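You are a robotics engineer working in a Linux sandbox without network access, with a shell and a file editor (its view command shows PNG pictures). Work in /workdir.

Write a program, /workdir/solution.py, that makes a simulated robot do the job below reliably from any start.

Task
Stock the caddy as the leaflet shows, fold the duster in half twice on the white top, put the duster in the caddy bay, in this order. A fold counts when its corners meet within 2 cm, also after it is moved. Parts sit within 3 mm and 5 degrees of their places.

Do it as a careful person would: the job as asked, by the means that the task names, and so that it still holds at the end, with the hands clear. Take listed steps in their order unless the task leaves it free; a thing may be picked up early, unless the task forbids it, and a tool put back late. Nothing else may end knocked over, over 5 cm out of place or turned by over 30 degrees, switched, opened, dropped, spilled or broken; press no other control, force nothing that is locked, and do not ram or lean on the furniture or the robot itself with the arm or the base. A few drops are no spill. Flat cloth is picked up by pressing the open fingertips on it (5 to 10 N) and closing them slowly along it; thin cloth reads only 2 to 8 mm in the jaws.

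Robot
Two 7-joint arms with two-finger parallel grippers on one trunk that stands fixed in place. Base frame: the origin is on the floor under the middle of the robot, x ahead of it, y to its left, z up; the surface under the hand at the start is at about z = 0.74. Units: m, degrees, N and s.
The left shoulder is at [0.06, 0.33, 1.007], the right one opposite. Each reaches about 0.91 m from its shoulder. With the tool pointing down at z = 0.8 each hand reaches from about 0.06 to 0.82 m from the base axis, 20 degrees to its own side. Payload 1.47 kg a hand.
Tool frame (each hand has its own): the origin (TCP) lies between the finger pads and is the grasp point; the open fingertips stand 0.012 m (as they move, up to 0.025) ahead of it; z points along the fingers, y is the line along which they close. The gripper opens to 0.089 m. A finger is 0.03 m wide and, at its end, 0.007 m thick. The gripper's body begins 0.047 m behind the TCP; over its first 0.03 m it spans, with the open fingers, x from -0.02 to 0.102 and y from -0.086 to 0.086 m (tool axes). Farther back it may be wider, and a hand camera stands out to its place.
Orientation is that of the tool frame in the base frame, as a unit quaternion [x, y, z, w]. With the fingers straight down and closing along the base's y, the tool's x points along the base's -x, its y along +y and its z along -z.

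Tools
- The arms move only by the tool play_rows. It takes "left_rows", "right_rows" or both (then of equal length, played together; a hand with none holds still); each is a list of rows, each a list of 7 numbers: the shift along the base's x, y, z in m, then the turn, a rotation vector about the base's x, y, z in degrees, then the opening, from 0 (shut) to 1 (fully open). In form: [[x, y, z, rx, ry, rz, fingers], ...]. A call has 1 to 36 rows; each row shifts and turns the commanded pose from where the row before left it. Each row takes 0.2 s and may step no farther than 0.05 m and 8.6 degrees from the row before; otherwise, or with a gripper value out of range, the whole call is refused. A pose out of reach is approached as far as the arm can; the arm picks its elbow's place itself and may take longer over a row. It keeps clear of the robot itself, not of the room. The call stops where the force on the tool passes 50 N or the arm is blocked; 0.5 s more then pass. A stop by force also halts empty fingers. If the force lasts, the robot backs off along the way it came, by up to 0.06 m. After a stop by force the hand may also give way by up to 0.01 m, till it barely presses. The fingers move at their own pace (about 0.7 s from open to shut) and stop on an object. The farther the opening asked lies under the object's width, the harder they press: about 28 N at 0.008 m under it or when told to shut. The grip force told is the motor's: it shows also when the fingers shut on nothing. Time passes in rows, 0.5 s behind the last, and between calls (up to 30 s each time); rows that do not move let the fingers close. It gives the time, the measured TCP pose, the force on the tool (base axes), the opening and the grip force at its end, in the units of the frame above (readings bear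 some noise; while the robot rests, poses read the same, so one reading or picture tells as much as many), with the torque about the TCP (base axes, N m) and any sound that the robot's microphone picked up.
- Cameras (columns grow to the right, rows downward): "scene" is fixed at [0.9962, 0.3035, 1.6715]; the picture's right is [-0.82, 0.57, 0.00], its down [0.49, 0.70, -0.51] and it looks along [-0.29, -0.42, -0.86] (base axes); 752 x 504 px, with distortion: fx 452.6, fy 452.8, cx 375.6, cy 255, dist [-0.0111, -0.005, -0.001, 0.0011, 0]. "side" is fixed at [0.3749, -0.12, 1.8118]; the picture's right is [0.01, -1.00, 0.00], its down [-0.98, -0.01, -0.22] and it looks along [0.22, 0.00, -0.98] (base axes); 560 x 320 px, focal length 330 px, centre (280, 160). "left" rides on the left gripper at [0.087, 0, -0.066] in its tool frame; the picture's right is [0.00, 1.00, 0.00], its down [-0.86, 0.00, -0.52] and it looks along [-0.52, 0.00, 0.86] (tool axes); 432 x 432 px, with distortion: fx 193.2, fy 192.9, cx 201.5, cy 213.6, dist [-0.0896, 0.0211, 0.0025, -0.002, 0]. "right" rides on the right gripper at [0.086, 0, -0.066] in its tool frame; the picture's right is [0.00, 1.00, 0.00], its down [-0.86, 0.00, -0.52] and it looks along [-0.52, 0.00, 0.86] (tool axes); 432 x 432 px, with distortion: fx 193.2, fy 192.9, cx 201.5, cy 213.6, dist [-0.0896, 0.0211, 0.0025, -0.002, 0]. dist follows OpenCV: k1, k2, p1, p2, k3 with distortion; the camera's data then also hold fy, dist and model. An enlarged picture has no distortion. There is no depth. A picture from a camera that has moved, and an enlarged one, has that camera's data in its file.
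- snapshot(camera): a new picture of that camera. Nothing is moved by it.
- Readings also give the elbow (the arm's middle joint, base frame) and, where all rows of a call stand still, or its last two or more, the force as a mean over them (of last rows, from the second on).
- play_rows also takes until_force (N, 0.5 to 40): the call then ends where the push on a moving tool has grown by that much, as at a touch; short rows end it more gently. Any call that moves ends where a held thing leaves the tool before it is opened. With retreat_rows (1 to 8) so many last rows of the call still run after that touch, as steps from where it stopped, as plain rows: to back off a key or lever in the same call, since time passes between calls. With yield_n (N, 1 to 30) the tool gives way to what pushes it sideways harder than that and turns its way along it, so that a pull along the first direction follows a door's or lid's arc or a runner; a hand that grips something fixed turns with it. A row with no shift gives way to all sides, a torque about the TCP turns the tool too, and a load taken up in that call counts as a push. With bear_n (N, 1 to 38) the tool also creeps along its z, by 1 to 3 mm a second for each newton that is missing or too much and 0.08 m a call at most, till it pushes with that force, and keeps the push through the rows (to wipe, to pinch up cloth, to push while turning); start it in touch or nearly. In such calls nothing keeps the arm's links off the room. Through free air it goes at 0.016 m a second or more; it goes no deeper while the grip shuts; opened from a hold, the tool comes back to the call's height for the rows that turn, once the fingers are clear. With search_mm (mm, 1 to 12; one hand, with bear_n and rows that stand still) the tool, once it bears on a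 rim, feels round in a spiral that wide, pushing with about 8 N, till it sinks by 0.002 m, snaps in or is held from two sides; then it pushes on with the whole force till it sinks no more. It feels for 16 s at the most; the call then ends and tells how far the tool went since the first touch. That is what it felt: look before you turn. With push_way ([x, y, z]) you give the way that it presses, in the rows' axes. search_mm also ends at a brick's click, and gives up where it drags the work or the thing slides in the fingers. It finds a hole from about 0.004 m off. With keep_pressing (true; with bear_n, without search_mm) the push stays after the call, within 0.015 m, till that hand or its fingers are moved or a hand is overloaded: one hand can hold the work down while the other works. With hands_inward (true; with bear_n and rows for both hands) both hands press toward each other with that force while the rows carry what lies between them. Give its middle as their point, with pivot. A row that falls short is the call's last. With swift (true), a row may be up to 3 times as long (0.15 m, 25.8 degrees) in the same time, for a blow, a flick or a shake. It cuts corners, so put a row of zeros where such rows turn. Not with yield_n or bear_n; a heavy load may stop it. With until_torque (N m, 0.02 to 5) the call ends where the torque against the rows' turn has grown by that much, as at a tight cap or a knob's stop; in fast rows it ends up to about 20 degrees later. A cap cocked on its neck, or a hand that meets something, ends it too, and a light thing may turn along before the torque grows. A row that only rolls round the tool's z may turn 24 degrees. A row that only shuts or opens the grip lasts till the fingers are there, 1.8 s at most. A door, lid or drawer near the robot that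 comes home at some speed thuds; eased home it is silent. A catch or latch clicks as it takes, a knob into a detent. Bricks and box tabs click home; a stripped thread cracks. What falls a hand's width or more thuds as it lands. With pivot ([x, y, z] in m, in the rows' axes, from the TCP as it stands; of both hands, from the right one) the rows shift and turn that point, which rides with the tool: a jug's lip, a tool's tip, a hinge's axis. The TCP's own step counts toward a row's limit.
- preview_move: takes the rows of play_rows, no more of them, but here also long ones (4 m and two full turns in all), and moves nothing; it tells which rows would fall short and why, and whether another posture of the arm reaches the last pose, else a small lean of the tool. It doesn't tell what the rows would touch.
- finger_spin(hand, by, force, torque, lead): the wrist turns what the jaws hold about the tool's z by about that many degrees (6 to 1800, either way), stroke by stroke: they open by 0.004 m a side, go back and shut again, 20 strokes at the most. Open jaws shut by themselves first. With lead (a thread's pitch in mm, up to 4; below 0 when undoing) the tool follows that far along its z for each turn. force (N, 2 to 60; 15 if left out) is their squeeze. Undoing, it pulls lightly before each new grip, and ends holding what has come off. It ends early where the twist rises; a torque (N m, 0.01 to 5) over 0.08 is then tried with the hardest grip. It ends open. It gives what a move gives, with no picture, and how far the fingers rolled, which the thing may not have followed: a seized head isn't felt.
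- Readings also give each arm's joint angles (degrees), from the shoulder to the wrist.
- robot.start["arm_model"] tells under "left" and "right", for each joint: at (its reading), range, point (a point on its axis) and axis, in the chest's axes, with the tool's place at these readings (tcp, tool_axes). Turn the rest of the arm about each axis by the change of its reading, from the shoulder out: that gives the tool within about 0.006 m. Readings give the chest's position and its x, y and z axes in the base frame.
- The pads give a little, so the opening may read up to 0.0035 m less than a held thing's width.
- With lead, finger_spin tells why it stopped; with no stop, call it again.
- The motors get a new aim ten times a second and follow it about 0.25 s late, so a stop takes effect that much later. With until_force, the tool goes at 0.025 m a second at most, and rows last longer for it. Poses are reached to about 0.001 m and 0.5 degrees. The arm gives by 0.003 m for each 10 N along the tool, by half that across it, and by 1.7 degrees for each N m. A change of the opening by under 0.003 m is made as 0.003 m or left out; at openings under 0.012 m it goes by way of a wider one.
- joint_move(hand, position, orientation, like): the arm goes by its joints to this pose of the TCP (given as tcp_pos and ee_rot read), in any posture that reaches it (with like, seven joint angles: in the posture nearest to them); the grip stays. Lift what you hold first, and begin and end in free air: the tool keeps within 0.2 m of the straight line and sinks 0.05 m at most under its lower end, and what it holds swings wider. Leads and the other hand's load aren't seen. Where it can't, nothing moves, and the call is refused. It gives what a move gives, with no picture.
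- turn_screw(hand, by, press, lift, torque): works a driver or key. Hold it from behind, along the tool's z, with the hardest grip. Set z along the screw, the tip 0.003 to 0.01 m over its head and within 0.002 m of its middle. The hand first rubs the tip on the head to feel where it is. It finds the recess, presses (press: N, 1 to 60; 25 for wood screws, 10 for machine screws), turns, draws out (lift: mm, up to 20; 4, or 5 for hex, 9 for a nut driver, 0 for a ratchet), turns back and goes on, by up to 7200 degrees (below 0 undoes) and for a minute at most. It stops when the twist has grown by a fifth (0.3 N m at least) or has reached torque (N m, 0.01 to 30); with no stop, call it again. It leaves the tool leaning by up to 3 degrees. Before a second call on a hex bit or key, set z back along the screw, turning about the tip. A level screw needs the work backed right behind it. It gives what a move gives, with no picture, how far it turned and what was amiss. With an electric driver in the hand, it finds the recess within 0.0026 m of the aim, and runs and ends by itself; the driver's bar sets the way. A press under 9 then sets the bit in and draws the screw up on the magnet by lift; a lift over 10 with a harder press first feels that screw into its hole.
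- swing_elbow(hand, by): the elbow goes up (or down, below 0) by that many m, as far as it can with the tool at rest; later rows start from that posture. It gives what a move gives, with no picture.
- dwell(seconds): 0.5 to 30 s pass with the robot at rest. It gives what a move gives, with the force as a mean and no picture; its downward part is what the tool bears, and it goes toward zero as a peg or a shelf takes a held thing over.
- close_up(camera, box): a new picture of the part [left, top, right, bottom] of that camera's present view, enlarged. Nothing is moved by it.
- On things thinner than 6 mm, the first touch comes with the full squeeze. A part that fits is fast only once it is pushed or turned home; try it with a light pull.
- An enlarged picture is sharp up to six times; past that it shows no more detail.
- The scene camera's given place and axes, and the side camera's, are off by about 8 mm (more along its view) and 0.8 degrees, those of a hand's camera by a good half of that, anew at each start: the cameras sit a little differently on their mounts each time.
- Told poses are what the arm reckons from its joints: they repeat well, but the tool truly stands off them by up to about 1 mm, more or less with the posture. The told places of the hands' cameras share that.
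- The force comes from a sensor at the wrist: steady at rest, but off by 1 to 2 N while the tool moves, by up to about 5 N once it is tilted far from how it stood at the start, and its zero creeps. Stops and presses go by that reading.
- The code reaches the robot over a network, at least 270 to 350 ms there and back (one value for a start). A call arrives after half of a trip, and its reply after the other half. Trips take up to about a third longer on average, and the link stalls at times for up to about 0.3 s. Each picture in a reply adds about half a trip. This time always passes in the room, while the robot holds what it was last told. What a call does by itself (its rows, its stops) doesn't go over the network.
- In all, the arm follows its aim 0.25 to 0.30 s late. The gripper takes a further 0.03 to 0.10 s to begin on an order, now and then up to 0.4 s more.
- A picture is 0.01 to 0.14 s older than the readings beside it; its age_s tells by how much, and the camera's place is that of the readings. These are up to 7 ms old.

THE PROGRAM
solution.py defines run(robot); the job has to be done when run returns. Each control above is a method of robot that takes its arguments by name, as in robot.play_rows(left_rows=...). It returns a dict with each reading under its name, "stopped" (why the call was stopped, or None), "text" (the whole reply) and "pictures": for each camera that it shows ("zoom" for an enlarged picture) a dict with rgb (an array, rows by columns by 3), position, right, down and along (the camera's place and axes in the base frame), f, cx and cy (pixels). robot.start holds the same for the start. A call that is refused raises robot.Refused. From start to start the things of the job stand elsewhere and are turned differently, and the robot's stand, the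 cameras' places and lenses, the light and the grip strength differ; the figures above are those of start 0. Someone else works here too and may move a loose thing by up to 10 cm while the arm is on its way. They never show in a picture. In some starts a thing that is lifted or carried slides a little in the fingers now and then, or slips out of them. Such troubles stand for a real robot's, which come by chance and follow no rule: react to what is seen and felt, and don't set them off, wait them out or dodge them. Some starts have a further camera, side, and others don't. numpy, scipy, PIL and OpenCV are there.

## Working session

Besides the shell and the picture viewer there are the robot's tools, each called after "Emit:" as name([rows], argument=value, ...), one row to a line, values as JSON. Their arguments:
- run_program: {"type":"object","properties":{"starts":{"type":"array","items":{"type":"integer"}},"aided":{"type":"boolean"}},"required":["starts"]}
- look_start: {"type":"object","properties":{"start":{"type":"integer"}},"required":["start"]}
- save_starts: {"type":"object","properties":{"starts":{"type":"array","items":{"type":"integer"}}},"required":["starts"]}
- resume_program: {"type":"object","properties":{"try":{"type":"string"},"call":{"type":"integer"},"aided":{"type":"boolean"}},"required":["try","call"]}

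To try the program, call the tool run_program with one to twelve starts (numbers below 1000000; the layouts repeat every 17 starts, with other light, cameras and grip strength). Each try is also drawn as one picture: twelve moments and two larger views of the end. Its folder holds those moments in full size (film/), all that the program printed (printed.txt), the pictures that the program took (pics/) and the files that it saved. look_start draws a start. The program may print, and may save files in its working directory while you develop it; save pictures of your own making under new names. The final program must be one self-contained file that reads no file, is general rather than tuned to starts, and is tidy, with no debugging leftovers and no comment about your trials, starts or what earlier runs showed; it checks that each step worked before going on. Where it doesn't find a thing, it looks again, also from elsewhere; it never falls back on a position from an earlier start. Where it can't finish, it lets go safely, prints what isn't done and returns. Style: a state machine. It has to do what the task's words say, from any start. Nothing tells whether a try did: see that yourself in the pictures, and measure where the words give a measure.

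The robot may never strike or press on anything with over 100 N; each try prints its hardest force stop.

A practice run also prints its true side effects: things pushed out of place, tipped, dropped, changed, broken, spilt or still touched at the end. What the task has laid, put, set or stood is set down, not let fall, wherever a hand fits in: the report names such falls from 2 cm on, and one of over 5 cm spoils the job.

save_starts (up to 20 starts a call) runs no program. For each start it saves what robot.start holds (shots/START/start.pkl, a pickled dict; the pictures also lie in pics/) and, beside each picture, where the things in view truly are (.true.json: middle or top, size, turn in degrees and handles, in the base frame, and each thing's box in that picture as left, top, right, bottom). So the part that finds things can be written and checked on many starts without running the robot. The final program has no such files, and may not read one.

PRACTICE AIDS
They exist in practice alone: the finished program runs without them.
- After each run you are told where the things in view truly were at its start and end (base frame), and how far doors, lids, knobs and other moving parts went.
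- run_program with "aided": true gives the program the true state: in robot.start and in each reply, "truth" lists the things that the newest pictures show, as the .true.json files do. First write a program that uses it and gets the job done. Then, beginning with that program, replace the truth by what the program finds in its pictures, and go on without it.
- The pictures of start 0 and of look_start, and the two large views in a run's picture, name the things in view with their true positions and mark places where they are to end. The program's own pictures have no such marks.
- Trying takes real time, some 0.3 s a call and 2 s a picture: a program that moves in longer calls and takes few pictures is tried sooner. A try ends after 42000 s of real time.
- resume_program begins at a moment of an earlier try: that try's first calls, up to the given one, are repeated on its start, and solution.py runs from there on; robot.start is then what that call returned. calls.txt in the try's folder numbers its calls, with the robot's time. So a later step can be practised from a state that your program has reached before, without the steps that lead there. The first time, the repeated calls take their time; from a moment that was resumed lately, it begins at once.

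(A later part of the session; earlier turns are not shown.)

View /workdir/v/scenes0.png

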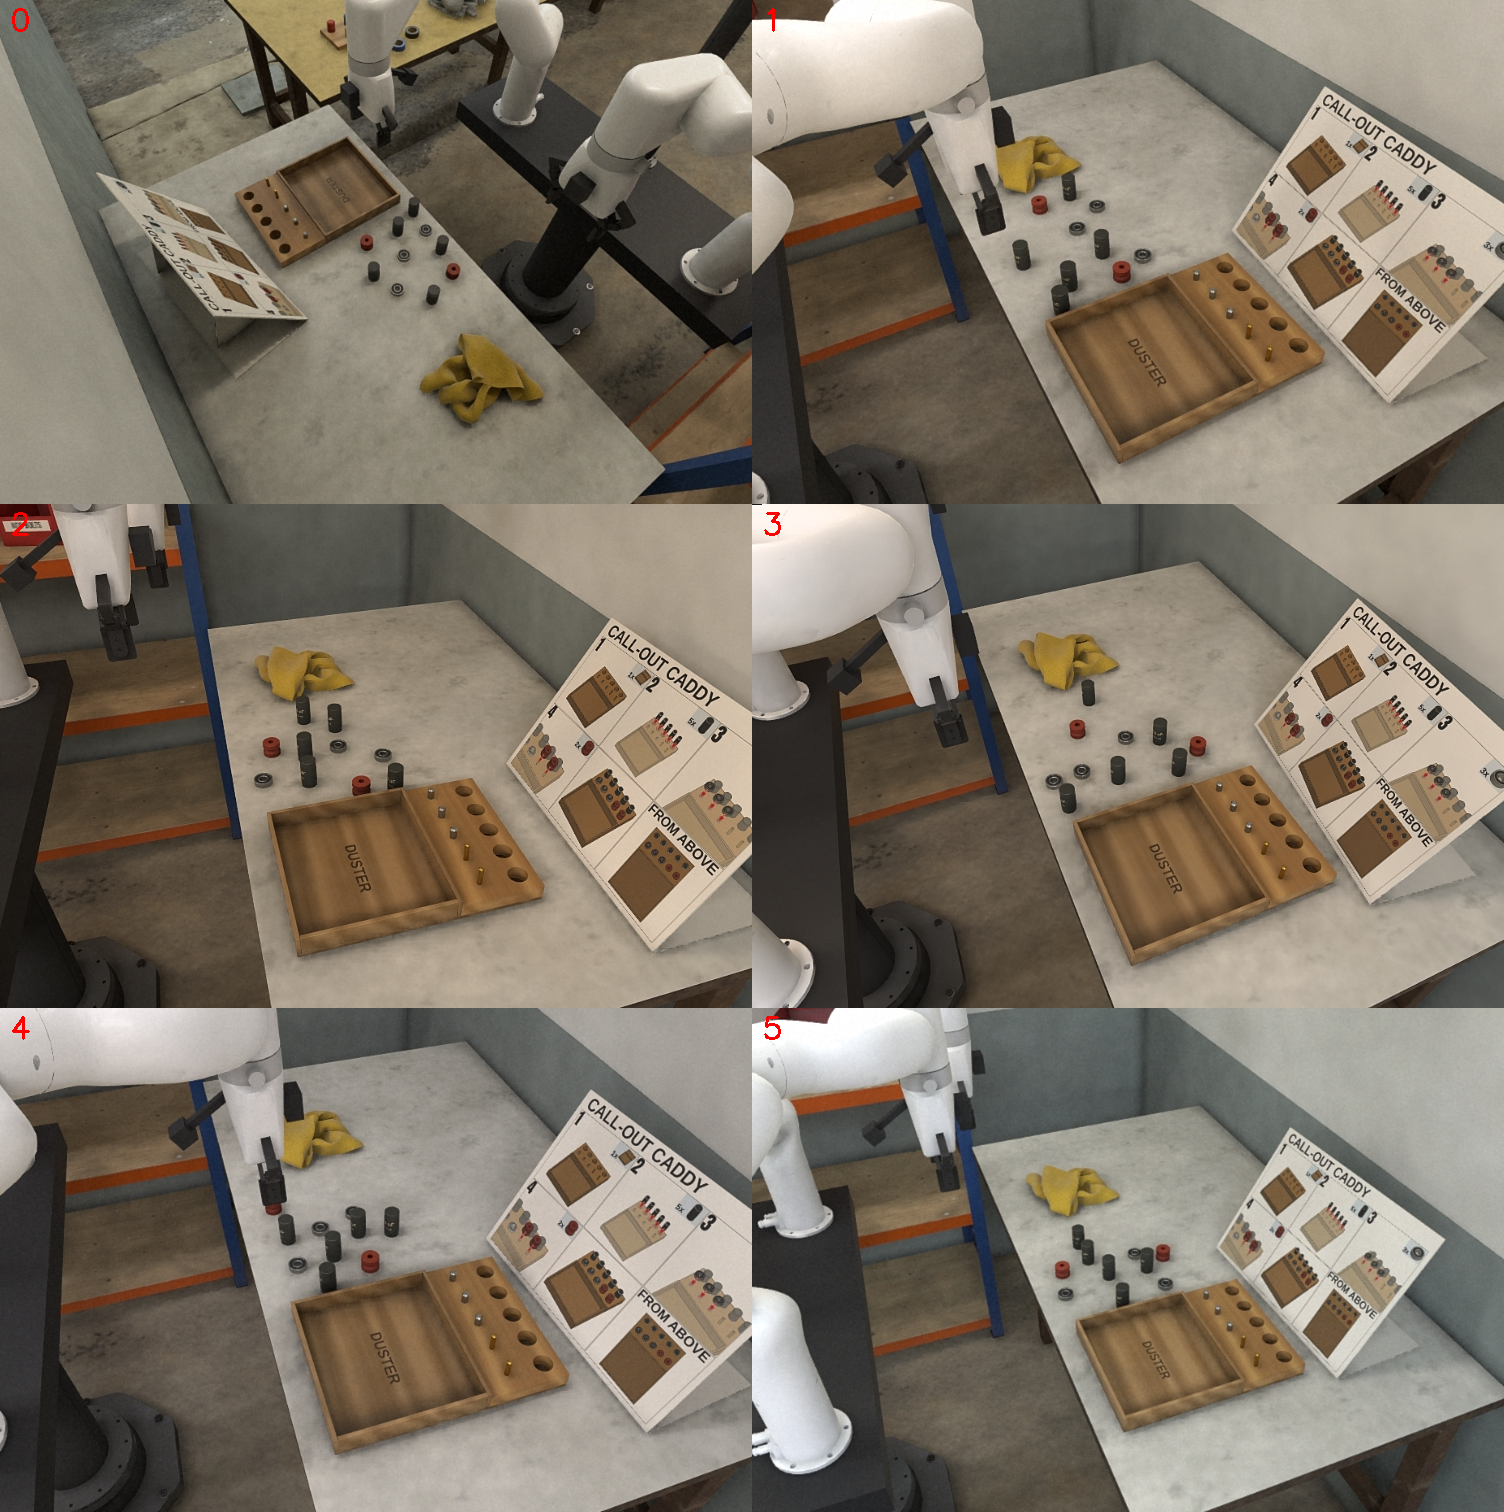

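View /workdir/v/scenes1.png

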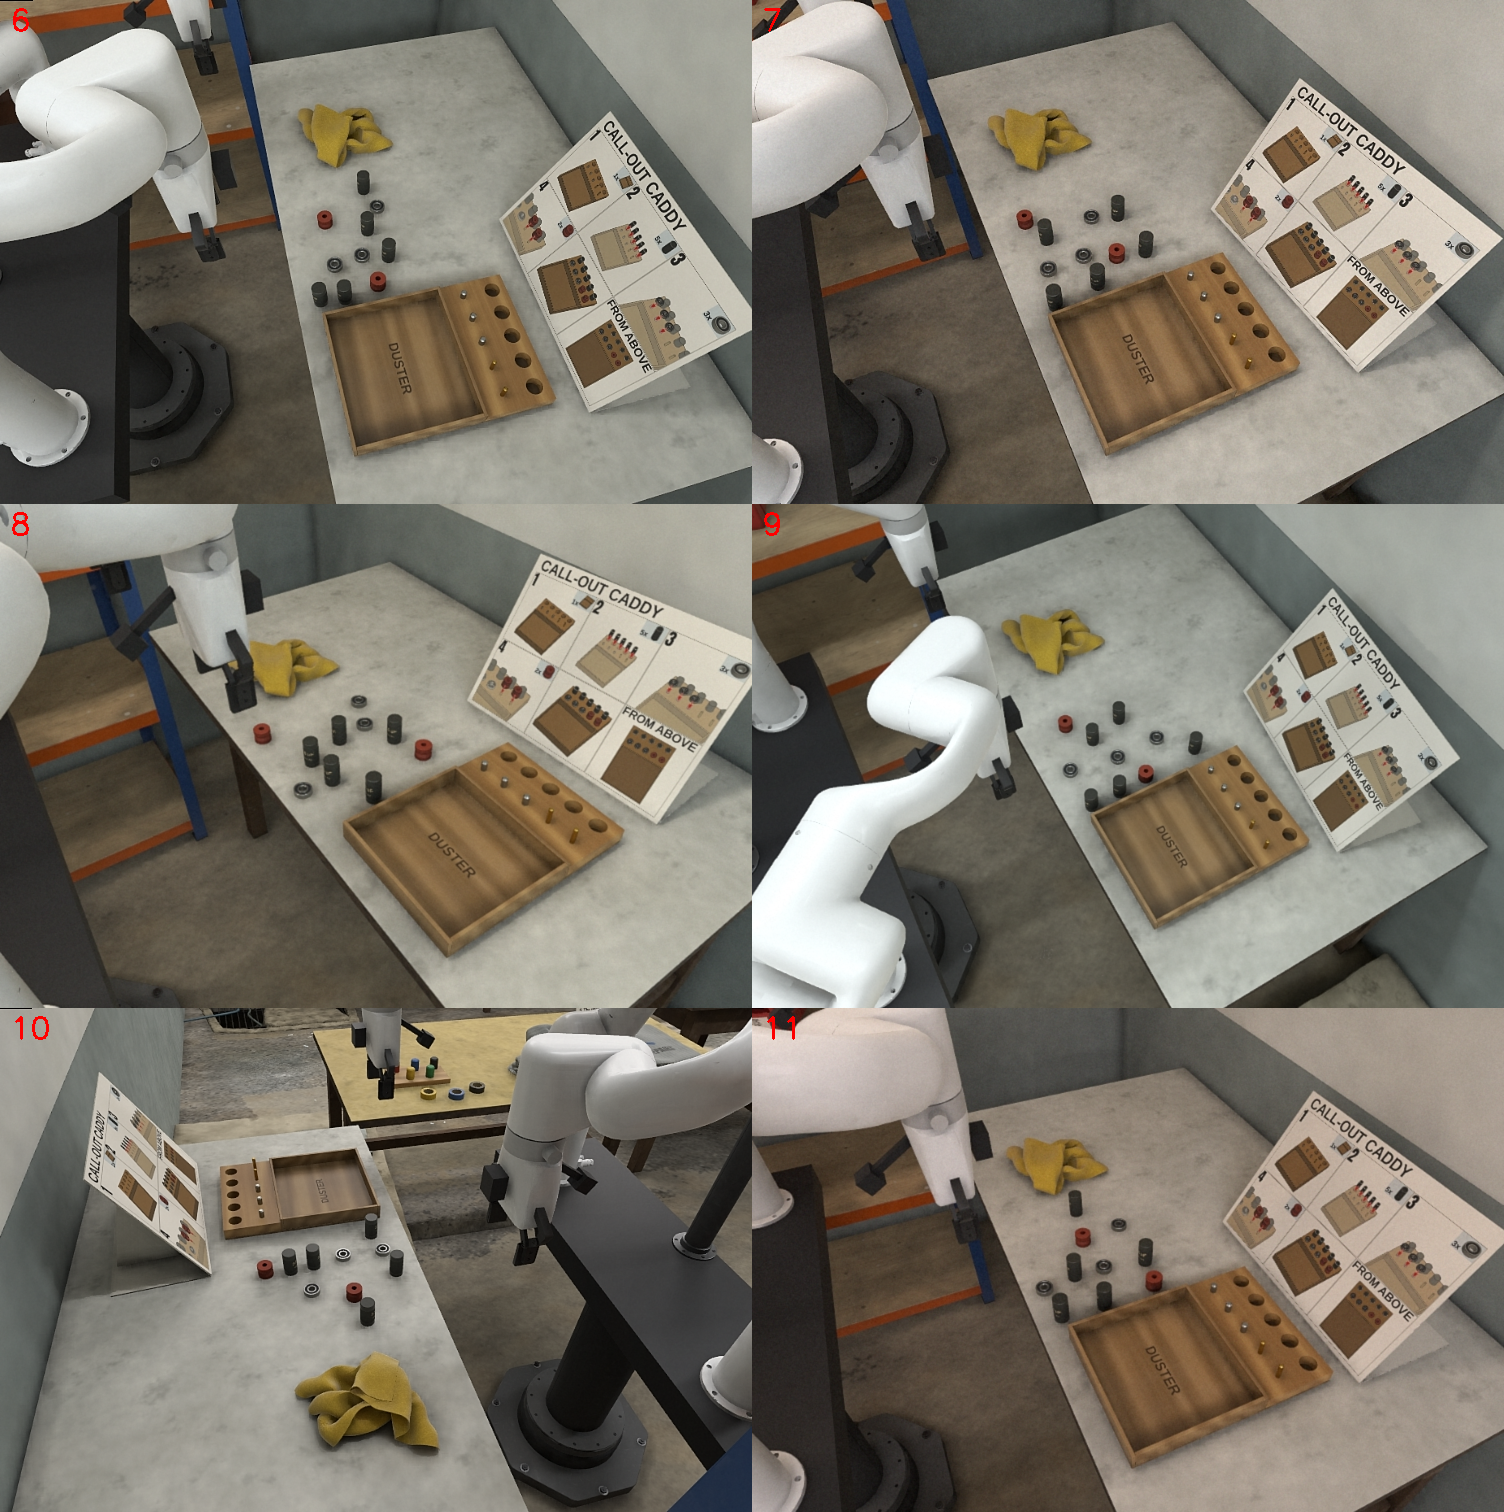

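View /workdir/v/scenes2.png

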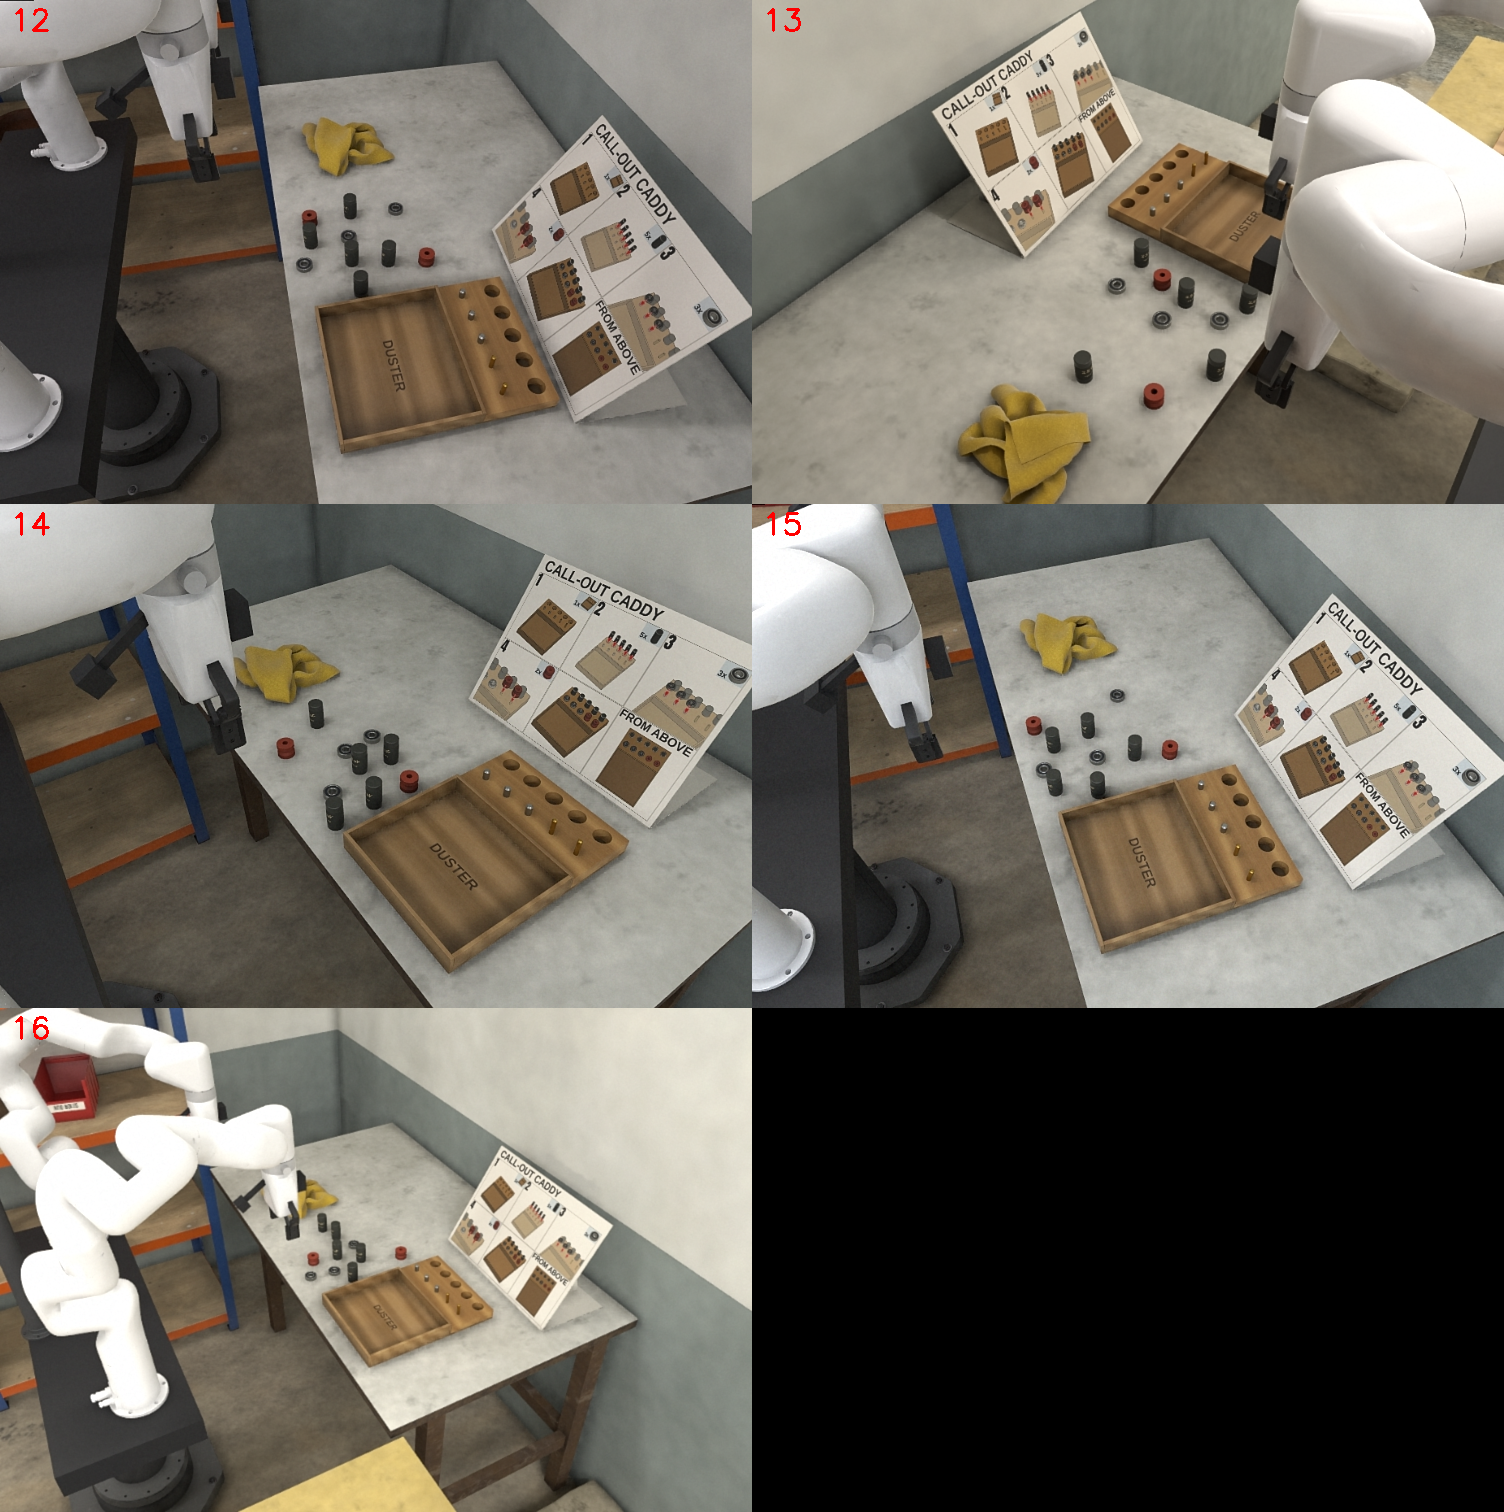

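```bash
cd /workdir; cat > solution.py <<'E'
import numpy as np, cv2, time
def save(n,p): cv2.imwrite(n+'.png',p['rgb'][:,:,::-1])
def run(robot):
    t=time.time()
    print([m for m in dir(robot) if not m.startswith('_')])
    for n,b in dict(l1=[470,60,752,330],l2=[560,170,752,400],l3=[470,150,640,330],cad=[400,240,580,390],dus=[220,90,360,190],grip=[110,60,330,280]).items():
        r=robot.close_up(camera='scene',box=b)
        p=r['pictures']['zoom']; save('z_'+n,p)
        print(n,p['rgb'].shape,{k:v for k,v in p.items() if k!='rgb'},r.get('time_s'),time.time()-t)
    print(r['text'], list(r))
    r=robot.play_rows(right_rows=[[0,0,0,0,0,20,1]]*9)
    print(r['text'],list(r),list(r['pictures']),time.time()-t)
    r=robot.preview_move(right_rows=[[0.5,0,-0.2,0,0,0,1]])
    print(r, time.time()-t)
    r=robot.dwell(seconds=5)
    print(r['text'],time.time()-t)
E
```

```text
(no output)
```

Emit:
run_program(starts=[7], aided=true)

```text
start 7: the program ran to its end; ended at 12 s after 9 calls; force stops 0; side effects: none; picture: runs/002_start7/film.png
truly, at the start (base frame, m): spare capacitor middle [0.561, -0.218, 0.766], turned -85.0 degrees; spare capacitor middle [0.648, -0.207, 0.766], turned -61.0 degrees; spare capacitor middle [0.597, -0.07, 0.766], turned -101.0 degrees; spare capacitor middle [0.749, -0.069, 0.766], turned -81.0 degrees; spare capacitor middle [0.76, -0.175, 0.766], turned -119.0 degrees; spare bearing middle [0.576, -0.139, 0.745], turned -58.0 degrees; spare bearing middle [0.647, -0.137, 0.745], turned -109.0 degrees; spare bearing middle [0.698, -0.052, 0.745], turned -93.0 degrees; rubber bobbin middle [0.573, -0.012, 0.753], turned -65.0 degrees; rubber bobbin middle [0.705, -0.163, 0.753], turned -113.0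 degrees; duster middle [0.671, 0.211, 0.761], its own corners [[0.72, 0.25, 0.741], [0.786, 0.159, 0.742], [0.646, 0.246, 0.792], [0.588, 0.315, 0.744]], 22% lying open; white top top [0.845, -0.065, 0.74], turned -90.0 degrees; caddy bay top [0.649, -0.375, 0.746], turned -90.0 degrees
truly, at the end (base frame, m): spare capacitor middle [0.561, -0.218, 0.766], turned -85.0 degrees; spare capacitor middle [0.648, -0.207, 0.766], turned -61.0 degrees; spare capacitor middle [0.597, -0.07, 0.766], turned -101.0 degrees; spare capacitor middle [0.749, -0.069, 0.766], turned -81.0 degrees; spare capacitor middle [0.76, -0.175, 0.766], turned -119.0 degrees; spare bearing middle [0.576, -0.139, 0.745], turned -58.0 degrees; spare bearing middle [0.647, -0.137, 0.745], turned -109.0 degrees; spare bearing middle [0.698, -0.052, 0.745], turned -93.0 degrees; rubber bobbin middle [0.573, -0.012, 0.753], turned -65.0 degrees; rubber bobbin middle [0.705, -0.163, 0.753], turned -113.0 degrees; duster middle [0.671, 0.211, 0.761], its own corners [[0.72, 0.25, 0.741], [0.786, 0.159, 0.742], [0.646, 0.246, 0.792], [0.588, 0.315, 0.744]], 22% lying open; white top top [0.845, -0.065, 0.74], turned -90.0 degrees; caddy bay top [0.649, -0.375, 0.746], turned -90.0 degrees
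.74, 0.792]}, {'name': 'spare capacitor', 'centre': [0.597, -0.07, 0.766], 'size': [0.027, 0.027, 0.052], 'yaw': -101.0, 'tilt': 0, 'foot_top_z': [0.74, 0.792]}, {'name': 'spare capacitor', 'centre': [0.749, -0.069, 0.766], 'size': [0.027, 0.027, 0.052], 'yaw': -81.0, 'tilt': 0, 'foot_top_z': [0.74, 0.792]}, {'name': 'spare capacitor', 'centre': [0.76, -0.175, 0.766], 'size': [0.027, 0.027, 0.052], 'yaw': -119.0, 'tilt': 0, 'foot_top_z': [0.74, 0.792]}, {'name': 'spare bearing', 'centre': [0.576, -0.139, 0.745], 'size': [0.032, 0.032, 0.01], 'yaw': -58.0, 'tilt': 0, 'foot_top_z': [0.74, 0.75]}, {'name': 'spare bearing', 'centre': [0.647, -0.137, 0.745], 'size': [0.032, 0.032, 0.01], 'yaw': -109.0, 'tilt': 0, 'foot_top_z': [0.74, 0.75]}, {'name': 'spare bearing', 'centre': [0.698, -0.052, 0.745], 'size': [0.032, 0.032, 0.01], 'yaw': -93.0, 'tilt': 0, 'foot_top_z': [0.74, 0.75]}, {'name': 'rubber bobbin', 'centre': [0.573, -0.012, 0.753], 'size': [0.031, 0.031, 0.026], 'yaw': -65.0, 'tilt': 0, 'foot_top_z': [0.74, 0.766]}, {'name': 'rubber bobbin', 'centre': [0.705, -0.163, 0.753], 'size': [0.031, 0.031, 0.026], 'yaw': -113.0, 'tilt': 0, 'foot_top_z': [0.74, 0.766]}, {'name': 'duster', 'centre': [0.671, 0.211, 0.761], 'corners': [[0.737, 0.276, 0.759], [0.588, 0.315, 0.744], [0.641, 0.116, 0.747], [0.786, 0.159, 0.742]], 'top_z': 0.803, 'own_corners': [[0.72, 0.25, 0.741], [0.786, 0.159, 0.742], [0.646, 0.246, 0.792], [0.588, 0.315, 0.744]], 'lies_open': 0.22}, {'name': 'white top', 'top': [0.845, -0.065, 0.74], 'size': [1.21, 0.69], 'yaw': -90.0}, {'name': 'caddy bay', 'top': [0.649, -0.375, 0.746], 'size': [0.238, 0.211], 'yaw': -90.0}], 'pictures': {}} 5.796669244766235
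time_s: 11.3
left_tcp_pos: [0.3814, 0.0887, 1.0814]
left_ee_rot: [0.0, 1.0, 0.0, 0.0]
left_force: [0.1, 0.2, -0.5]
left_mean force: [0.15, 0.26, -0.41]
left_torque: [-0.03, 0.02, -0.01]
left_finger_gap: 0.0889
left_grasp_force: 0.2
left_joint angles: [49.5, -15.1, -10.8, 113.6, -2.9, 81.4, -140.5]
left_elbow: [0.05, 0.3569, 1.303]
right_tcp_pos: [0.4067, -0.223, 1.0415]
right_ee_rot: [-0.69, 0.724, 0.001, 0.0]
right_force: [-0.1, 0.1, -0.1]
right_mean force: [-0.1, -0.09, -0.19]
right_torque: [-0.01, -0.02, -0.01]
right_finger_gap: 0.0889
right_grasp_force: 0.0
right_joint angles: [156.7, -106.7, -24.9, 115.5, -73.8, 155.1, -175.2]
right_elbow: [0.3389, -0.426, 0.968]
chest position: [0.0001, -0.0002, 1.0069]
chest axes: [[1.0, 0.0, 0.0], [0.0, 1.0, 0.0], [0.0, 0.0, 1.0]] 8.55355715751648
```

```bash
cd /workdir; ls -R runs/002_start7 | head -60; cut -c1-700 runs/002_start7/printed.txt | head -70; cat runs/002_start7/calls.txt | cut -c1-200
```

```text
runs/002_start7:
calls.txt
film
film.png
pics
printed.txt
solution.py
z_cad.png
z_dus.png
z_grip.png
z_l1.png
z_l2.png
z_l3.png

runs/002_start7/film:
00_0s.png
01_0s.png
02_5s.png
03_5s.png
04_5s.png
05_5s.png
06_11s.png
07_11s.png
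08_11s.png
09_11s.png
10_12s.png
11_12s.png

runs/002_start7/pics:
000_left.json
000_left.png
000_right.json
000_right.png
000_scene.json
000_scene.png
000_side.json
000_side.png
001_zoom.json
001_zoom.png
002_zoom.json
002_zoom.png
003_zoom.json
003_zoom.png
004_zoom.json
004_zoom.png
005_zoom.json
005_zoom.png
006_zoom.json
006_zoom.png
['Refused', 'start']
l1 (503, 752, 3) {'position': array([ 0.4421, -0.7539,  1.5905]), 'right': array([ 0.9071, -0.421 ,  0.    ]), 'down': array([-0.3331, -0.7178, -0.6114]), 'along': array([ 0.2574,  0.5546, -0.7913]), 'f': 1032.6, 'cx': 39.2, 'cy': 363.1, 'age_s': 0.091} None 0.5966989994049072
l2 (503, 752, 3) {'position': array([ 0.4421, -0.7539,  1.5905]), 'right': array([ 0.9071, -0.421 ,  0.    ]), 'down': array([-0.3331, -0.7178, -0.6114]), 'along': array([ 0.2574,  0.5546, -0.7913]), 'f': 1211.9, 'cx': -84.5, 'cy': 185.1, 'age_s': 0.089} None 1.2335612773895264
l3 (503, 752, 3) {'position': array([ 0.4421, -0.7539,  1.5905]), 'right': array([ 0.9071, -0.421 ,  0.    ]), 'down': array([-0.3331, -0.7178, -0.6114]), 'along': array([ 0.2574,  0.5546, -0.7913]), 'f': 1554.3, 'cx': -125.6, 'cy': 293.1, 'age_s': 0.074} None 1.8767564296722412
cad (503, 752, 3) {'position': array([ 0.4421, -0.7539,  1.5905]), 'right': array([ 0.9071, -0.421 ,  0.    ]), 'down': array([-0.3331, -0.7178, -0.6114]), 'along': array([ 0.2574,  0.5546, -0.7913]), 'f': 1864.1, 'cx': -7.7, 'cy': 50.1, 'age_s': 0.081} None 2.51597261428833
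dus (503, 752, 3) {'position': array([ 0.4421, -0.7539,  1.5905]), 'right': array([ 0.9071, -0.421 ,  0.    ]), 'down': array([-0.3331, -0.7178, -0.6114]), 'along': array([ 0.2574,  0.5546, -0.7913]), 'f': 2796.9, 'cx': 807.2, 'cy': 829.7, 'age_s': 0.099} None 3.1816673278808594
grip (503, 752, 3) {'position': array([ 0.4421, -0.7539,  1.5905]), 'right': array([ 0.9071, -0.421 ,  0.    ]), 'down': array([-0.3331, -0.7178, -0.6114]), 'along': array([ 0.2574,  0.5546, -0.7913]), 'f': 1268.6, 'cx': 732.4, 'cy': 445.8, 'age_s': 0.084} None 3.860564947128296
2.28 times; it has an f, cx and cy of its own ['stopped', 'text', '2.28 times; it has an f, cx and cy of its own', 'truth', 'pictures']
time_s: 5.2
left_tcp_pos: [0.3815, 0.0888, 1.0815]
left_ee_rot: [0.0, 1.0, 0.0, 0.0]
left_force: [0.1, 0.3, -0.5]
left_torque: [-0.04, 0.02, 0.0]
left_finger_gap: 0.0889
left_grasp_force: 0.1
left_joint angles: [49.5, -15.1, -10.8, 113.5, -2.9, 81.4, -140.5]
left_elbow: [0.05, 0.3569, 1.303]
right_tcp_pos: [0.4068, -0.2226, 1.0412]
right_ee_rot: [-0.69, 0.723, 0.001, 0.0]
right_force: [-0.2, -0.1, -0.1]
right_torque: [0.02, -0.03, 0.0]
right_finger_gap: 0.0889
right_grasp_force: 0.1
right_joint angles: [156.7, -106.8, -24.9, 115.5, -73.9, 155.1, -175.3]
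right_elbow: [0.3389, -0.426, 0.968]
right hand out of reach, approached as far as the arm can: row 5 (row 5: the arm would meet the robot's body; short by 0.0 m and 12.0 degrees)
right joints allow a turn about the tool's z of: [360.0, 0.0]
chest position: [0.0001, -0.0001, 1.0069]
chest axes: [[1.0, 0.0002, 0.0], [-0.0002, 1.0, 0.0], [0.0, 0.0, 1.0]] ['stopped', 'text', 'time_s', 'left_tcp_pos', 'left_ee_rot', 'left_force', 'left_torque', 'left_finger_gap', 'left_grasp_force', 'left_joint angles', 'left_elbow', 'right_tcp_pos', 'right_ee_rot', 'right_force', 'right_torque', 'right_finger_gap', 'right_grasp_force', 'right_joint angles', 'right_elbow', 'right hand out of reach, approached as far as the arm can', "right joints allow a turn about the tool's z of", 'chest position', 'chest axes', 'truth', 'pictures'] [] 5.339816331863403
{'stopped': None, 'text': "right hand would fall short: row 1 (row 1: the arm would meet the robot's body; short by 0.537 m and 0.0 degrees; no clear posture reaches the last pose from here)", 'right hand would fall short': "row 1 (row 1: the arm would meet the robot's body; short by 0.537 m and 0.0 degrees; no clear posture reaches the last pose from here)", 'truth': [{'name': 'spare capacitor', 'centre': [0.561, -0.218, 0.766], 'size': [0.027, 0.027, 0.052], 'yaw': -85.0, 'tilt': 0, 'foot_top_z': [0.74, 0.792]}, {'name': 'spare capacitor', 'centre': [0.648, -0.207, 0.766], 'size': [0.027, 0.027, 0.052], 'yaw': -61.0, 'tilt': 0, 'foot_top_z': [0.74, 0.792]}, {'name': 'spare capacitor', 'cen
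time_s: 11.3
left_tcp_pos: [0.3814, 0.0887, 1.0814]
left_ee_rot: [0.0, 1.0, 0.0, 0.0]
left_force: [0.1, 0.2, -0.5]
left_mean force: [0.15, 0.26, -0.41]
left_torque: [-0.03, 0.02, -0.01]
left_finger_gap: 0.0889
left_grasp_force: 0.2
left_joint angles: [49.5, -15.1, -10.8, 113.6, -2.9, 81.4, -140.5]
left_elbow: [0.05, 0.3569, 1.303]
right_tcp_pos: [0.4067, -0.223, 1.0415]
right_ee_rot: [-0.69, 0.724, 0.001, 0.0]
right_force: [-0.1, 0.1, -0.1]
right_mean force: [-0.1, -0.09, -0.19]
right_torque: [-0.01, -0.02, -0.01]
right_finger_gap: 0.0889
right_grasp_force: 0.0
right_joint angles: [156.7, -106.7, -24.9, 115.5, -73.8, 155.1, -175.2]
right_elbow: [0.3389, -0.426, 0.968]
chest position: [0.0001, -0.0002, 1.0069]
chest axes: [[1.0, 0.0, 0.0], [0.0, 1.0, 0.0], [0.0, 0.0, 1.0]] 8.55355715751648
1 0.2 s close_up
2 0.7 s close_up
3 1.2 s close_up
4 1.7 s close_up
5 2.2 s close_up
6 2.8 s close_up
7 5.2 s play_rows
8 5.5 s preview_move
9 11.3 s dwell
```

```bash
cd /workdir; python3 -c "
import cv2,numpy as np
a=[cv2.imread(f'runs/002_start7/z_{n}.png') for n in 'l2 l3 cad dus'.split()]
cv2.imwrite('v/a.png',np.vstack([np.hstack(a[:2]),np.hstack(a[2:])]))"
```

```text
(no output)
```

View /workdir/v/a.png

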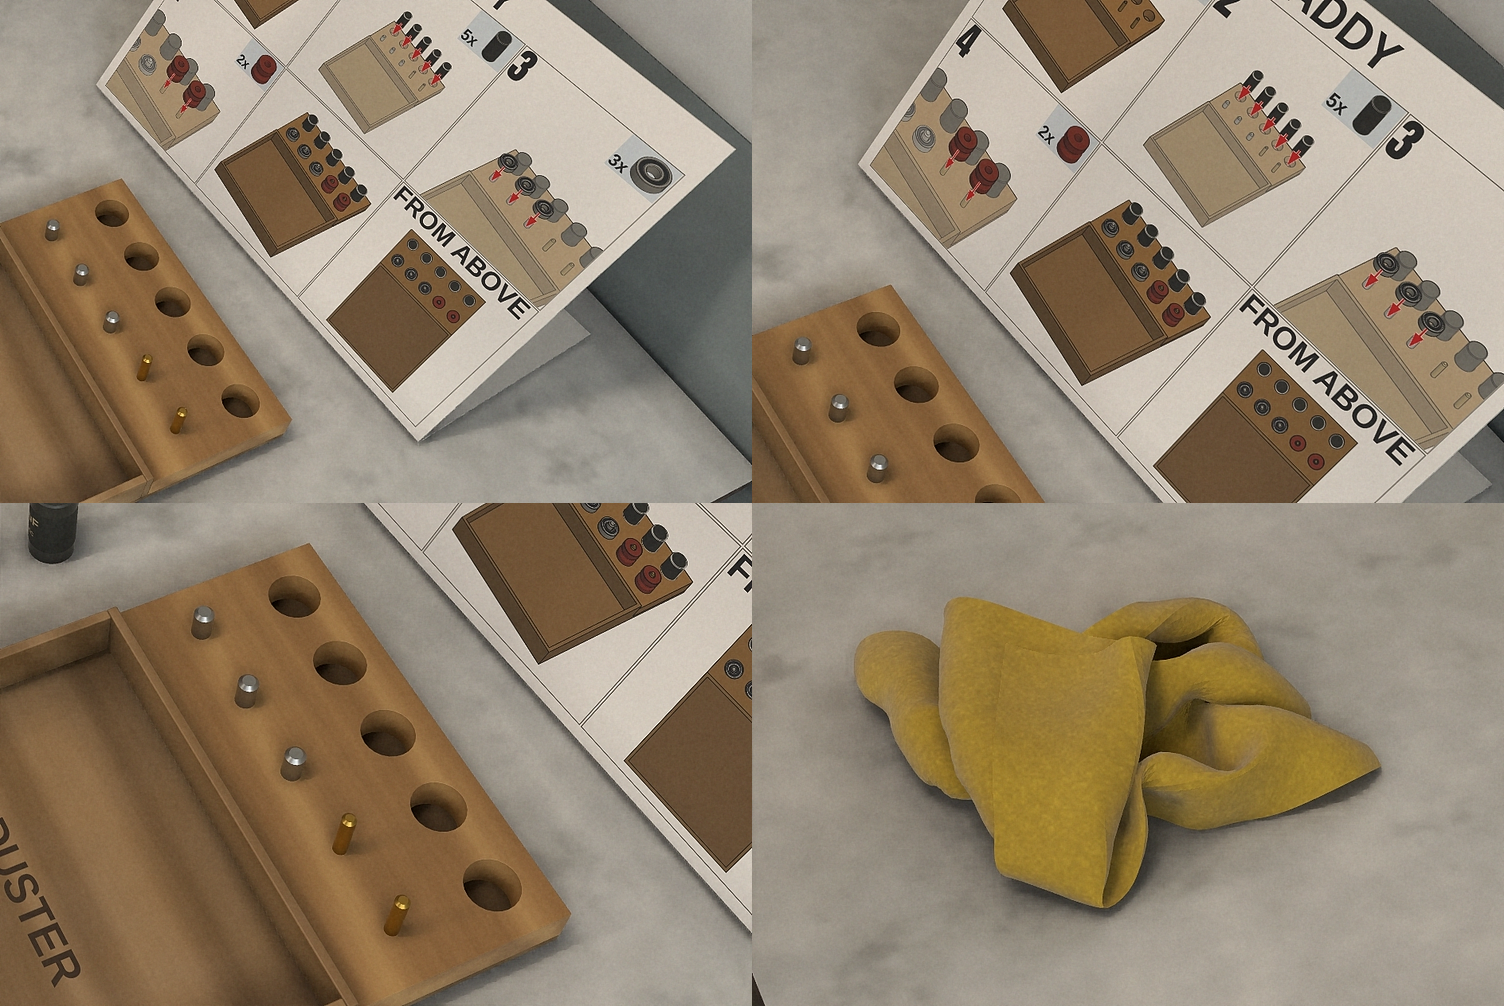

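```bash
mkdir -p /workdir/dev && cd /workdir/dev && cat > base.py <<'E'
import math
import time

import cv2
import numpy as np
from scipy import ndimage, optimize
from scipy.spatial.transform import Rotation

UP = np.array([0.0, 0.0, 1.0])
FULL_GAP = 0.0889
SIDES = ("left", "right")


def unit(v):
    v = np.asarray(v, float)
    return v / max(np.linalg.norm(v), 1e-12)


def heading(yaw):
    return np.array([math.cos(math.radians(yaw)), math.sin(math.radians(yaw)), 0.0])


def bearing_of(v):
    return math.degrees(math.atan2(v[1], v[0]))


def wrap(angle, period=360.0):
    return (angle + period / 2) % period - period / 2


def at_height(p, z):
    return np.array([p[0], p[1], z], float)


def turn(rotvec_deg):
    return Rotation.from_rotvec(rotvec_deg, degrees=True).as_matrix()


def turn_between(a, b):
    return Rotation.from_matrix(b @ a.T).as_rotvec(degrees=True)


def tool_axes(yaw, lean=0.0, roll=0.0):
    """Tool axes with the camera on the side of `yaw` and the fingers leaning that way by `lean`."""
    h, t = heading(yaw), math.radians(lean)
    z = math.sin(t) * h - math.cos(t) * UP
    x = math.cos(t) * h + math.sin(t) * UP
    return turn(h * roll) @ np.column_stack([x, np.cross(z, x), z])


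def tip_length(gap):
    """How far the fingertips stand ahead of the TCP at this opening."""
    return 0.012 + math.sqrt(0.055 ** 2 - (gap / 2 - 0.009) ** 2) - 0.042


class Rig:
    def __init__(self, robot):
        self.robot = robot
        self.state = dict(robot.start)
        self.gap = {s: robot.start[s + "_finger_gap"] for s in SIDES}
        self.truth = robot.start.get("truth")

    def take(self, reply):
        self.state.update({k: v for k, v in reply.items() if k != "pictures"})
        self.truth = reply.get("truth", self.truth)
        return reply

    def pos(self, side):
        return np.array(self.state[side + "_tcp_pos"], float)

    def axes(self, side):
        return Rotation.from_quat(self.state[side + "_ee_rot"]).as_matrix()

    def force(self, side):
        return np.array(self.state[side + "_force"], float)

    def rows(self, side, way, counts):
        p, R, g = self.pos(side), self.axes(side), self.gap[side]
        out = []
        for (q, S, h), n in zip(way, counts):
            q = p if q is None else np.asarray(q, float)
            S = R if S is None else S
            h = g if h is None else h
            step = list((q - p) / n) + list(turn_between(R, S) / n)
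            out += [step + [min(1.0, max(0.0, (g + (h - g) * (i + 1) / n) / FULL_GAP))] for i in range(n)]
            p, R, g = q, S, h
        self.gap[side] = g
        return [[float(x) for x in r] for r in out]

    def move(self, speed=0.2, spin=40.0, least=1, settle=0, left=None, right=None, **options):
        ways = {s: w for s, w in (("left", left), ("right", right)) if w is not None}
        ways = {s: [tuple(k) + (None,) * (3 - len(k)) for k in w] for s, w in ways.items()}
        counts = np.full(max(len(w) for w in ways.values()), least)
        for s, way in ways.items():
            p, R = self.pos(s), self.axes(s)
            for i, (q, S, _) in enumerate(way):
                q = p if q is None else np.asarray(q, float)
                S = R if S is None else S
                counts[i] = max(counts[i], math.ceil(np.linalg.norm(q - p) / (0.2 * speed) - 1e-6),
                                math.ceil(np.linalg.norm(turn_between(R, S)) / (0.2 * spin) - 1e-6))
                p, R = q, S
        rows = {s: self.rows(s, w, counts) for s, w in ways.items()}
        for r in rows.values():
            r += [[0.0] * 6 + [r[-1][6]]] * settle
        for i in range(0, sum(counts) + settle, 36):
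            reply = self.take(self.robot.play_rows(**{s + "_rows": r[i:i + 36] for s, r in rows.items()}, **options))
            if reply["stopped"]:
                break
        return reply
E
cat > dbg.py <<'E'

import pickle
np.set_printoptions(precision=4, suppress=True, linewidth=200)
T0 = time.time()
def extra(r):
    skip = ('time_s', 'left_', 'right_', 'chest')
    return [l for l in r['text'].split('\n') if not l.startswith(skip)]
def rep(rig, tag, r=None, sides=SIDES):
    s = rig.state
    print(tag, 't=%s real=%.0f' % (s['time_s'], time.time() - T0), *['| %s %s F%s g%.4f/%.0f J%s' % (h[0], rig.pos(h), rig.force(h), s[h + '_finger_gap'], s[h + '_grasp_force'], np.round(s[h + '_joint angles']).astype(int)) for h in sides], r['stopped'] if r else '', extra(r) if r else '', flush=True)
def duster(rig):
    for t in rig.truth or []:
        if t['name'] == 'duster':
            return t
def shot(rig, cam, name, box=None):
    r = rig.take(rig.robot.close_up(camera=cam, box=box) if box else rig.robot.snapshot(camera=cam))
    p = r['pictures']['zoom' if box else cam]
    cv2.imwrite(name + '.png', p['rgb'][:, :, ::-1])
    pickle.dump(dict(pic=p, state={k: v for k, v in rig.state.items() if k != 'pictures'}), open(name + '.pkl', 'wb'))
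    return p
E
cat > e1.py <<'E'
def run(robot):
    rig = Rig(robot)
    r = rig.move(right=[([0.5,-0.3,1.05], tool_axes(90)), ([0.6,-0.35,1.0], tool_axes(0,30))], left=[([0.45,0.25,1.08], tool_axes(-90)), ([0.55,0.25,1.05], tool_axes(0,30))])
    rep(rig,'a',r)
    shot(rig,'right','r0'); shot(rig,'left','l0'); shot(rig,'scene','s0')
    for i,(p,yaw,lean) in enumerate([([0.78,-0.375,0.87],0,30),([0.78,-0.30,0.85],0,30),([0.78,-0.45,0.85],-10,30),([0.83,-0.375,0.84],0,30),([0.72,-0.375,0.85],0,45)]):
        r = rig.move(right=[(p, tool_axes(yaw,lean))], settle=2)
        rep(rig,'b',r,['right'])
        shot(rig,'right','c%d'%i); shot(rig,'right','cz%d'%i,[100,100,310,310])
    shot(rig,'scene','s1')
    r = rig.move(right=[([0.6,-0.3,1.0], tool_axes(0,30))], left=[([0.64,0.21,0.9], tool_axes(-10,0), 0.05)])
    rep(rig,'c',r)
    r = rig.move(left=[([0.64,0.21,0.75],)], until_force=4); rep(rig,'touch',r,['left'])
    shot(rig,'left','l1')
    r = rig.move(left=[(None,None,0.0)], least=8, settle=2, bear_n=6); rep(rig,'pinch',r,['left'])
    shot(rig,'left','l2')
    r = rig.move(left=[([0.64,0.21,1.2],)]); rep(rig,'lift',r,['left'])
    r = rig.take(robot.dwell(seconds=2)); rep(rig,'dwell',r,['left'])
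    shot(rig,'left','l3'); shot(rig,'scene','s2'); print(duster(rig))
E
cat > mk <<'E'
#!/bin/bash
cd /workdir/dev; cat "$@" > ../solution.py; python3 -m py_compile ../solution.py && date
E
chmod +x mk; ./mk base.py dbg.py e1.py
```

```text
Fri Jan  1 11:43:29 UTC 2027
```

Emit:
run_program(starts=[7], aided=true)

```text
start 7: the program ran to its end; ended at 49 s after 29 calls; force stops 0; side effects: duster is still touched; picture: runs/003_start7/film.png
truly, at the start (base frame, m): spare capacitor middle [0.561, -0.218, 0.766], turned -85.0 degrees; spare capacitor middle [0.648, -0.207, 0.766], turned -61.0 degrees; spare capacitor middle [0.597, -0.07, 0.766], turned -101.0 degrees; spare capacitor middle [0.749, -0.069, 0.766], turned -81.0 degrees; spare capacitor middle [0.76, -0.175, 0.766], turned -119.0 degrees; spare bearing middle [0.576, -0.139, 0.745], turned -58.0 degrees; spare bearing middle [0.647, -0.137, 0.745], turned -109.0 degrees; spare bearing middle [0.698, -0.052, 0.745], turned -93.0 degrees; rubber bobbin middle [0.573, -0.012, 0.753], turned -65.0 degrees; rubber bobbin middle [0.705, -0.163, 0.753], turned -113.0 degrees; duster middle [0.671, 0.211, 0.761], its own corners [[0.72, 0.25, 0.741], [0.786, 0.159, 0.742], [0.646, 0.246, 0.792], [0.588, 0.315, 0.744]], 22% lying open; white top top [0.845, -0.065, 0.74], turned -90.0 degrees; caddy bay top [0.649, -0.375, 0.746], turned -90.0 degrees
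truly, at the end (base frame, m): spare capacitor middle [0.561, -0.218, 0.766], turned -85.0 degrees; spare capacitor middle [0.648, -0.207, 0.766], turned -61.0 degrees; spare capacitor middle [0.597, -0.07, 0.766], turned -101.0 degrees; spare capacitor middle [0.749, -0.069, 0.766], turned -81.0 degrees; spare capacitor middle [0.76, -0.175, 0.766], turned -119.0 degrees; spare bearing middle [0.576, -0.139, 0.745], turned -58.0 degrees; spare bearing middle [0.647, -0.137, 0.745], turned -109.0 degrees; spare bearing middle [0.698, -0.052, 0.745], turned -93.0 degrees; rubber bobbin middle [0.573, -0.012, 0.753], turned -65.0 degrees; rubber bobbin middle [0.705, -0.163, 0.753], turned -113.0 degrees; duster middle [0.624, 0.208, 1.027], its own corners [[0.551, 0.167, 0.907], [0.601, 0.166, 0.863], [0.636, 0.223, 1.117], [0.611, 0.25, 1.002]], 11% lying open; white top top [0.845, -0.065, 0.74], turned -90.0 degrees; caddy bay top [0.649, -0.375, 0.746], turned -90.0 degrees; wooden caddy middle [0.71, -0.375, 0.769], turned -90.0 degrees
] None ["right joints allow a turn about the tool's z of: [220.0, -200.0]"]
b t=12.3 real=8 | r [ 0.78   -0.2992  0.8502] F[ 0.   0.  -0.1] g0.0889/0 J[ 29  45 -31  91  42  23 -24] None ["right joints allow a turn about the tool's z of: [210.0, -210.0]"]
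b t=15.4 real=11 | r [ 0.7804 -0.4508  0.8506] F[0.3 0.3 0. ] g0.0889/0 J[ 16  47 -32  87  45  26 -28] None ["right joints allow a turn about the tool's z of: [210.0, -210.0]"]
b t=18.3 real=13 | r [ 0.8301 -0.3748  0.8401] F[ 0.1  0.1 -0.2] g0.0889/0 J[ 16  55 -28  73  42  31 -27] None ["right joints allow a turn about the tool's z of: [210.0, -200.0]"]
b t=21.5 real=15 | r [ 0.7193 -0.3743  0.8497] F[0.3 0.  0. ] g0.0889/0 J[-29  38  40 110  63 -21 -76] None ["right joints allow a turn about the tool's z of: [320.0, -320.0]"]
c t=26.1 real=19 | l [0.6394 0.2104 0.9005] F[-0.4  0.4 -0.1] g0.0498/0 J[11 27  1 92  0 61  2] | r [ 0.6007 -0.3009  1.0005] F[ 0.4  0.  -0.1] g0.0889/0 J[ 57  -9 -53 129 -18  27  16] None ["left joints allow a turn about the tool's z of: [190.0, -200.0]", "right joints allow a turn about the tool's z of: [160.0, -220.0]"]
touch t=32.5 real=28 | l [0.6412 0.2099 0.7729] F[0.6 0.1 2.1] g0.0498/1 J[11 38  1 98 -1 45  2] stopped in row 4 (left hand): the force on the tool changed by as much as was asked; the commanded pose now lies on the row's line, as far along as the tool got ["left joints allow a turn about the tool's z of: [210.0, -200.0]", "stopped in row 4 (left hand): the force on the tool changed by as much as was asked; the commanded pose now lies on the row's line, as far along as the tool got"]
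pinch t=41.5 real=74 | l [0.6419 0.2105 0.7718] F[0.2 0.4 6.5] g0.0068/7 J[11 38  1 98 -1 44  2] None ["left joints allow a turn about the tool's z of: [210.0, -200.0]"]
lift t=45.5 real=87 | l [0.6376 0.2102 1.1567] F[ 0.2  0.8 -0.3] g0.0042/28 J[ 12  42   1  22  -1 115   2] None ['left hand out of reach, approached as far as the arm can: row 11 (row 11: the arm is stretched; short by 0.04 m and 0.0 degrees)', "left joints allow a turn about the tool's z of: [180.0, -180.0]"]
dwell t=48.3 real=93 | l [0.6377 0.2103 1.1567] F[ 0.2  0.6 -0.2] g0.0042/28 J[ 12  42   1  23  -1 115   2] None []
{'name': 'duster', 'centre': [0.623, 0.208, 1.027], 'corners': [[0.565, 0.246, 1.047], [0.549, 0.168, 0.907], [0.659, 0.168, 1.038], [0.689, 0.245, 0.91]], 'top_z': 1.151, 'own_corners': [[0.549, 0.168, 0.907], [0.6, 0.165, 0.863], [0.636, 0.223, 1.117], [0.611, 0.25, 1.002]], 'lies_open': 0.11}
```

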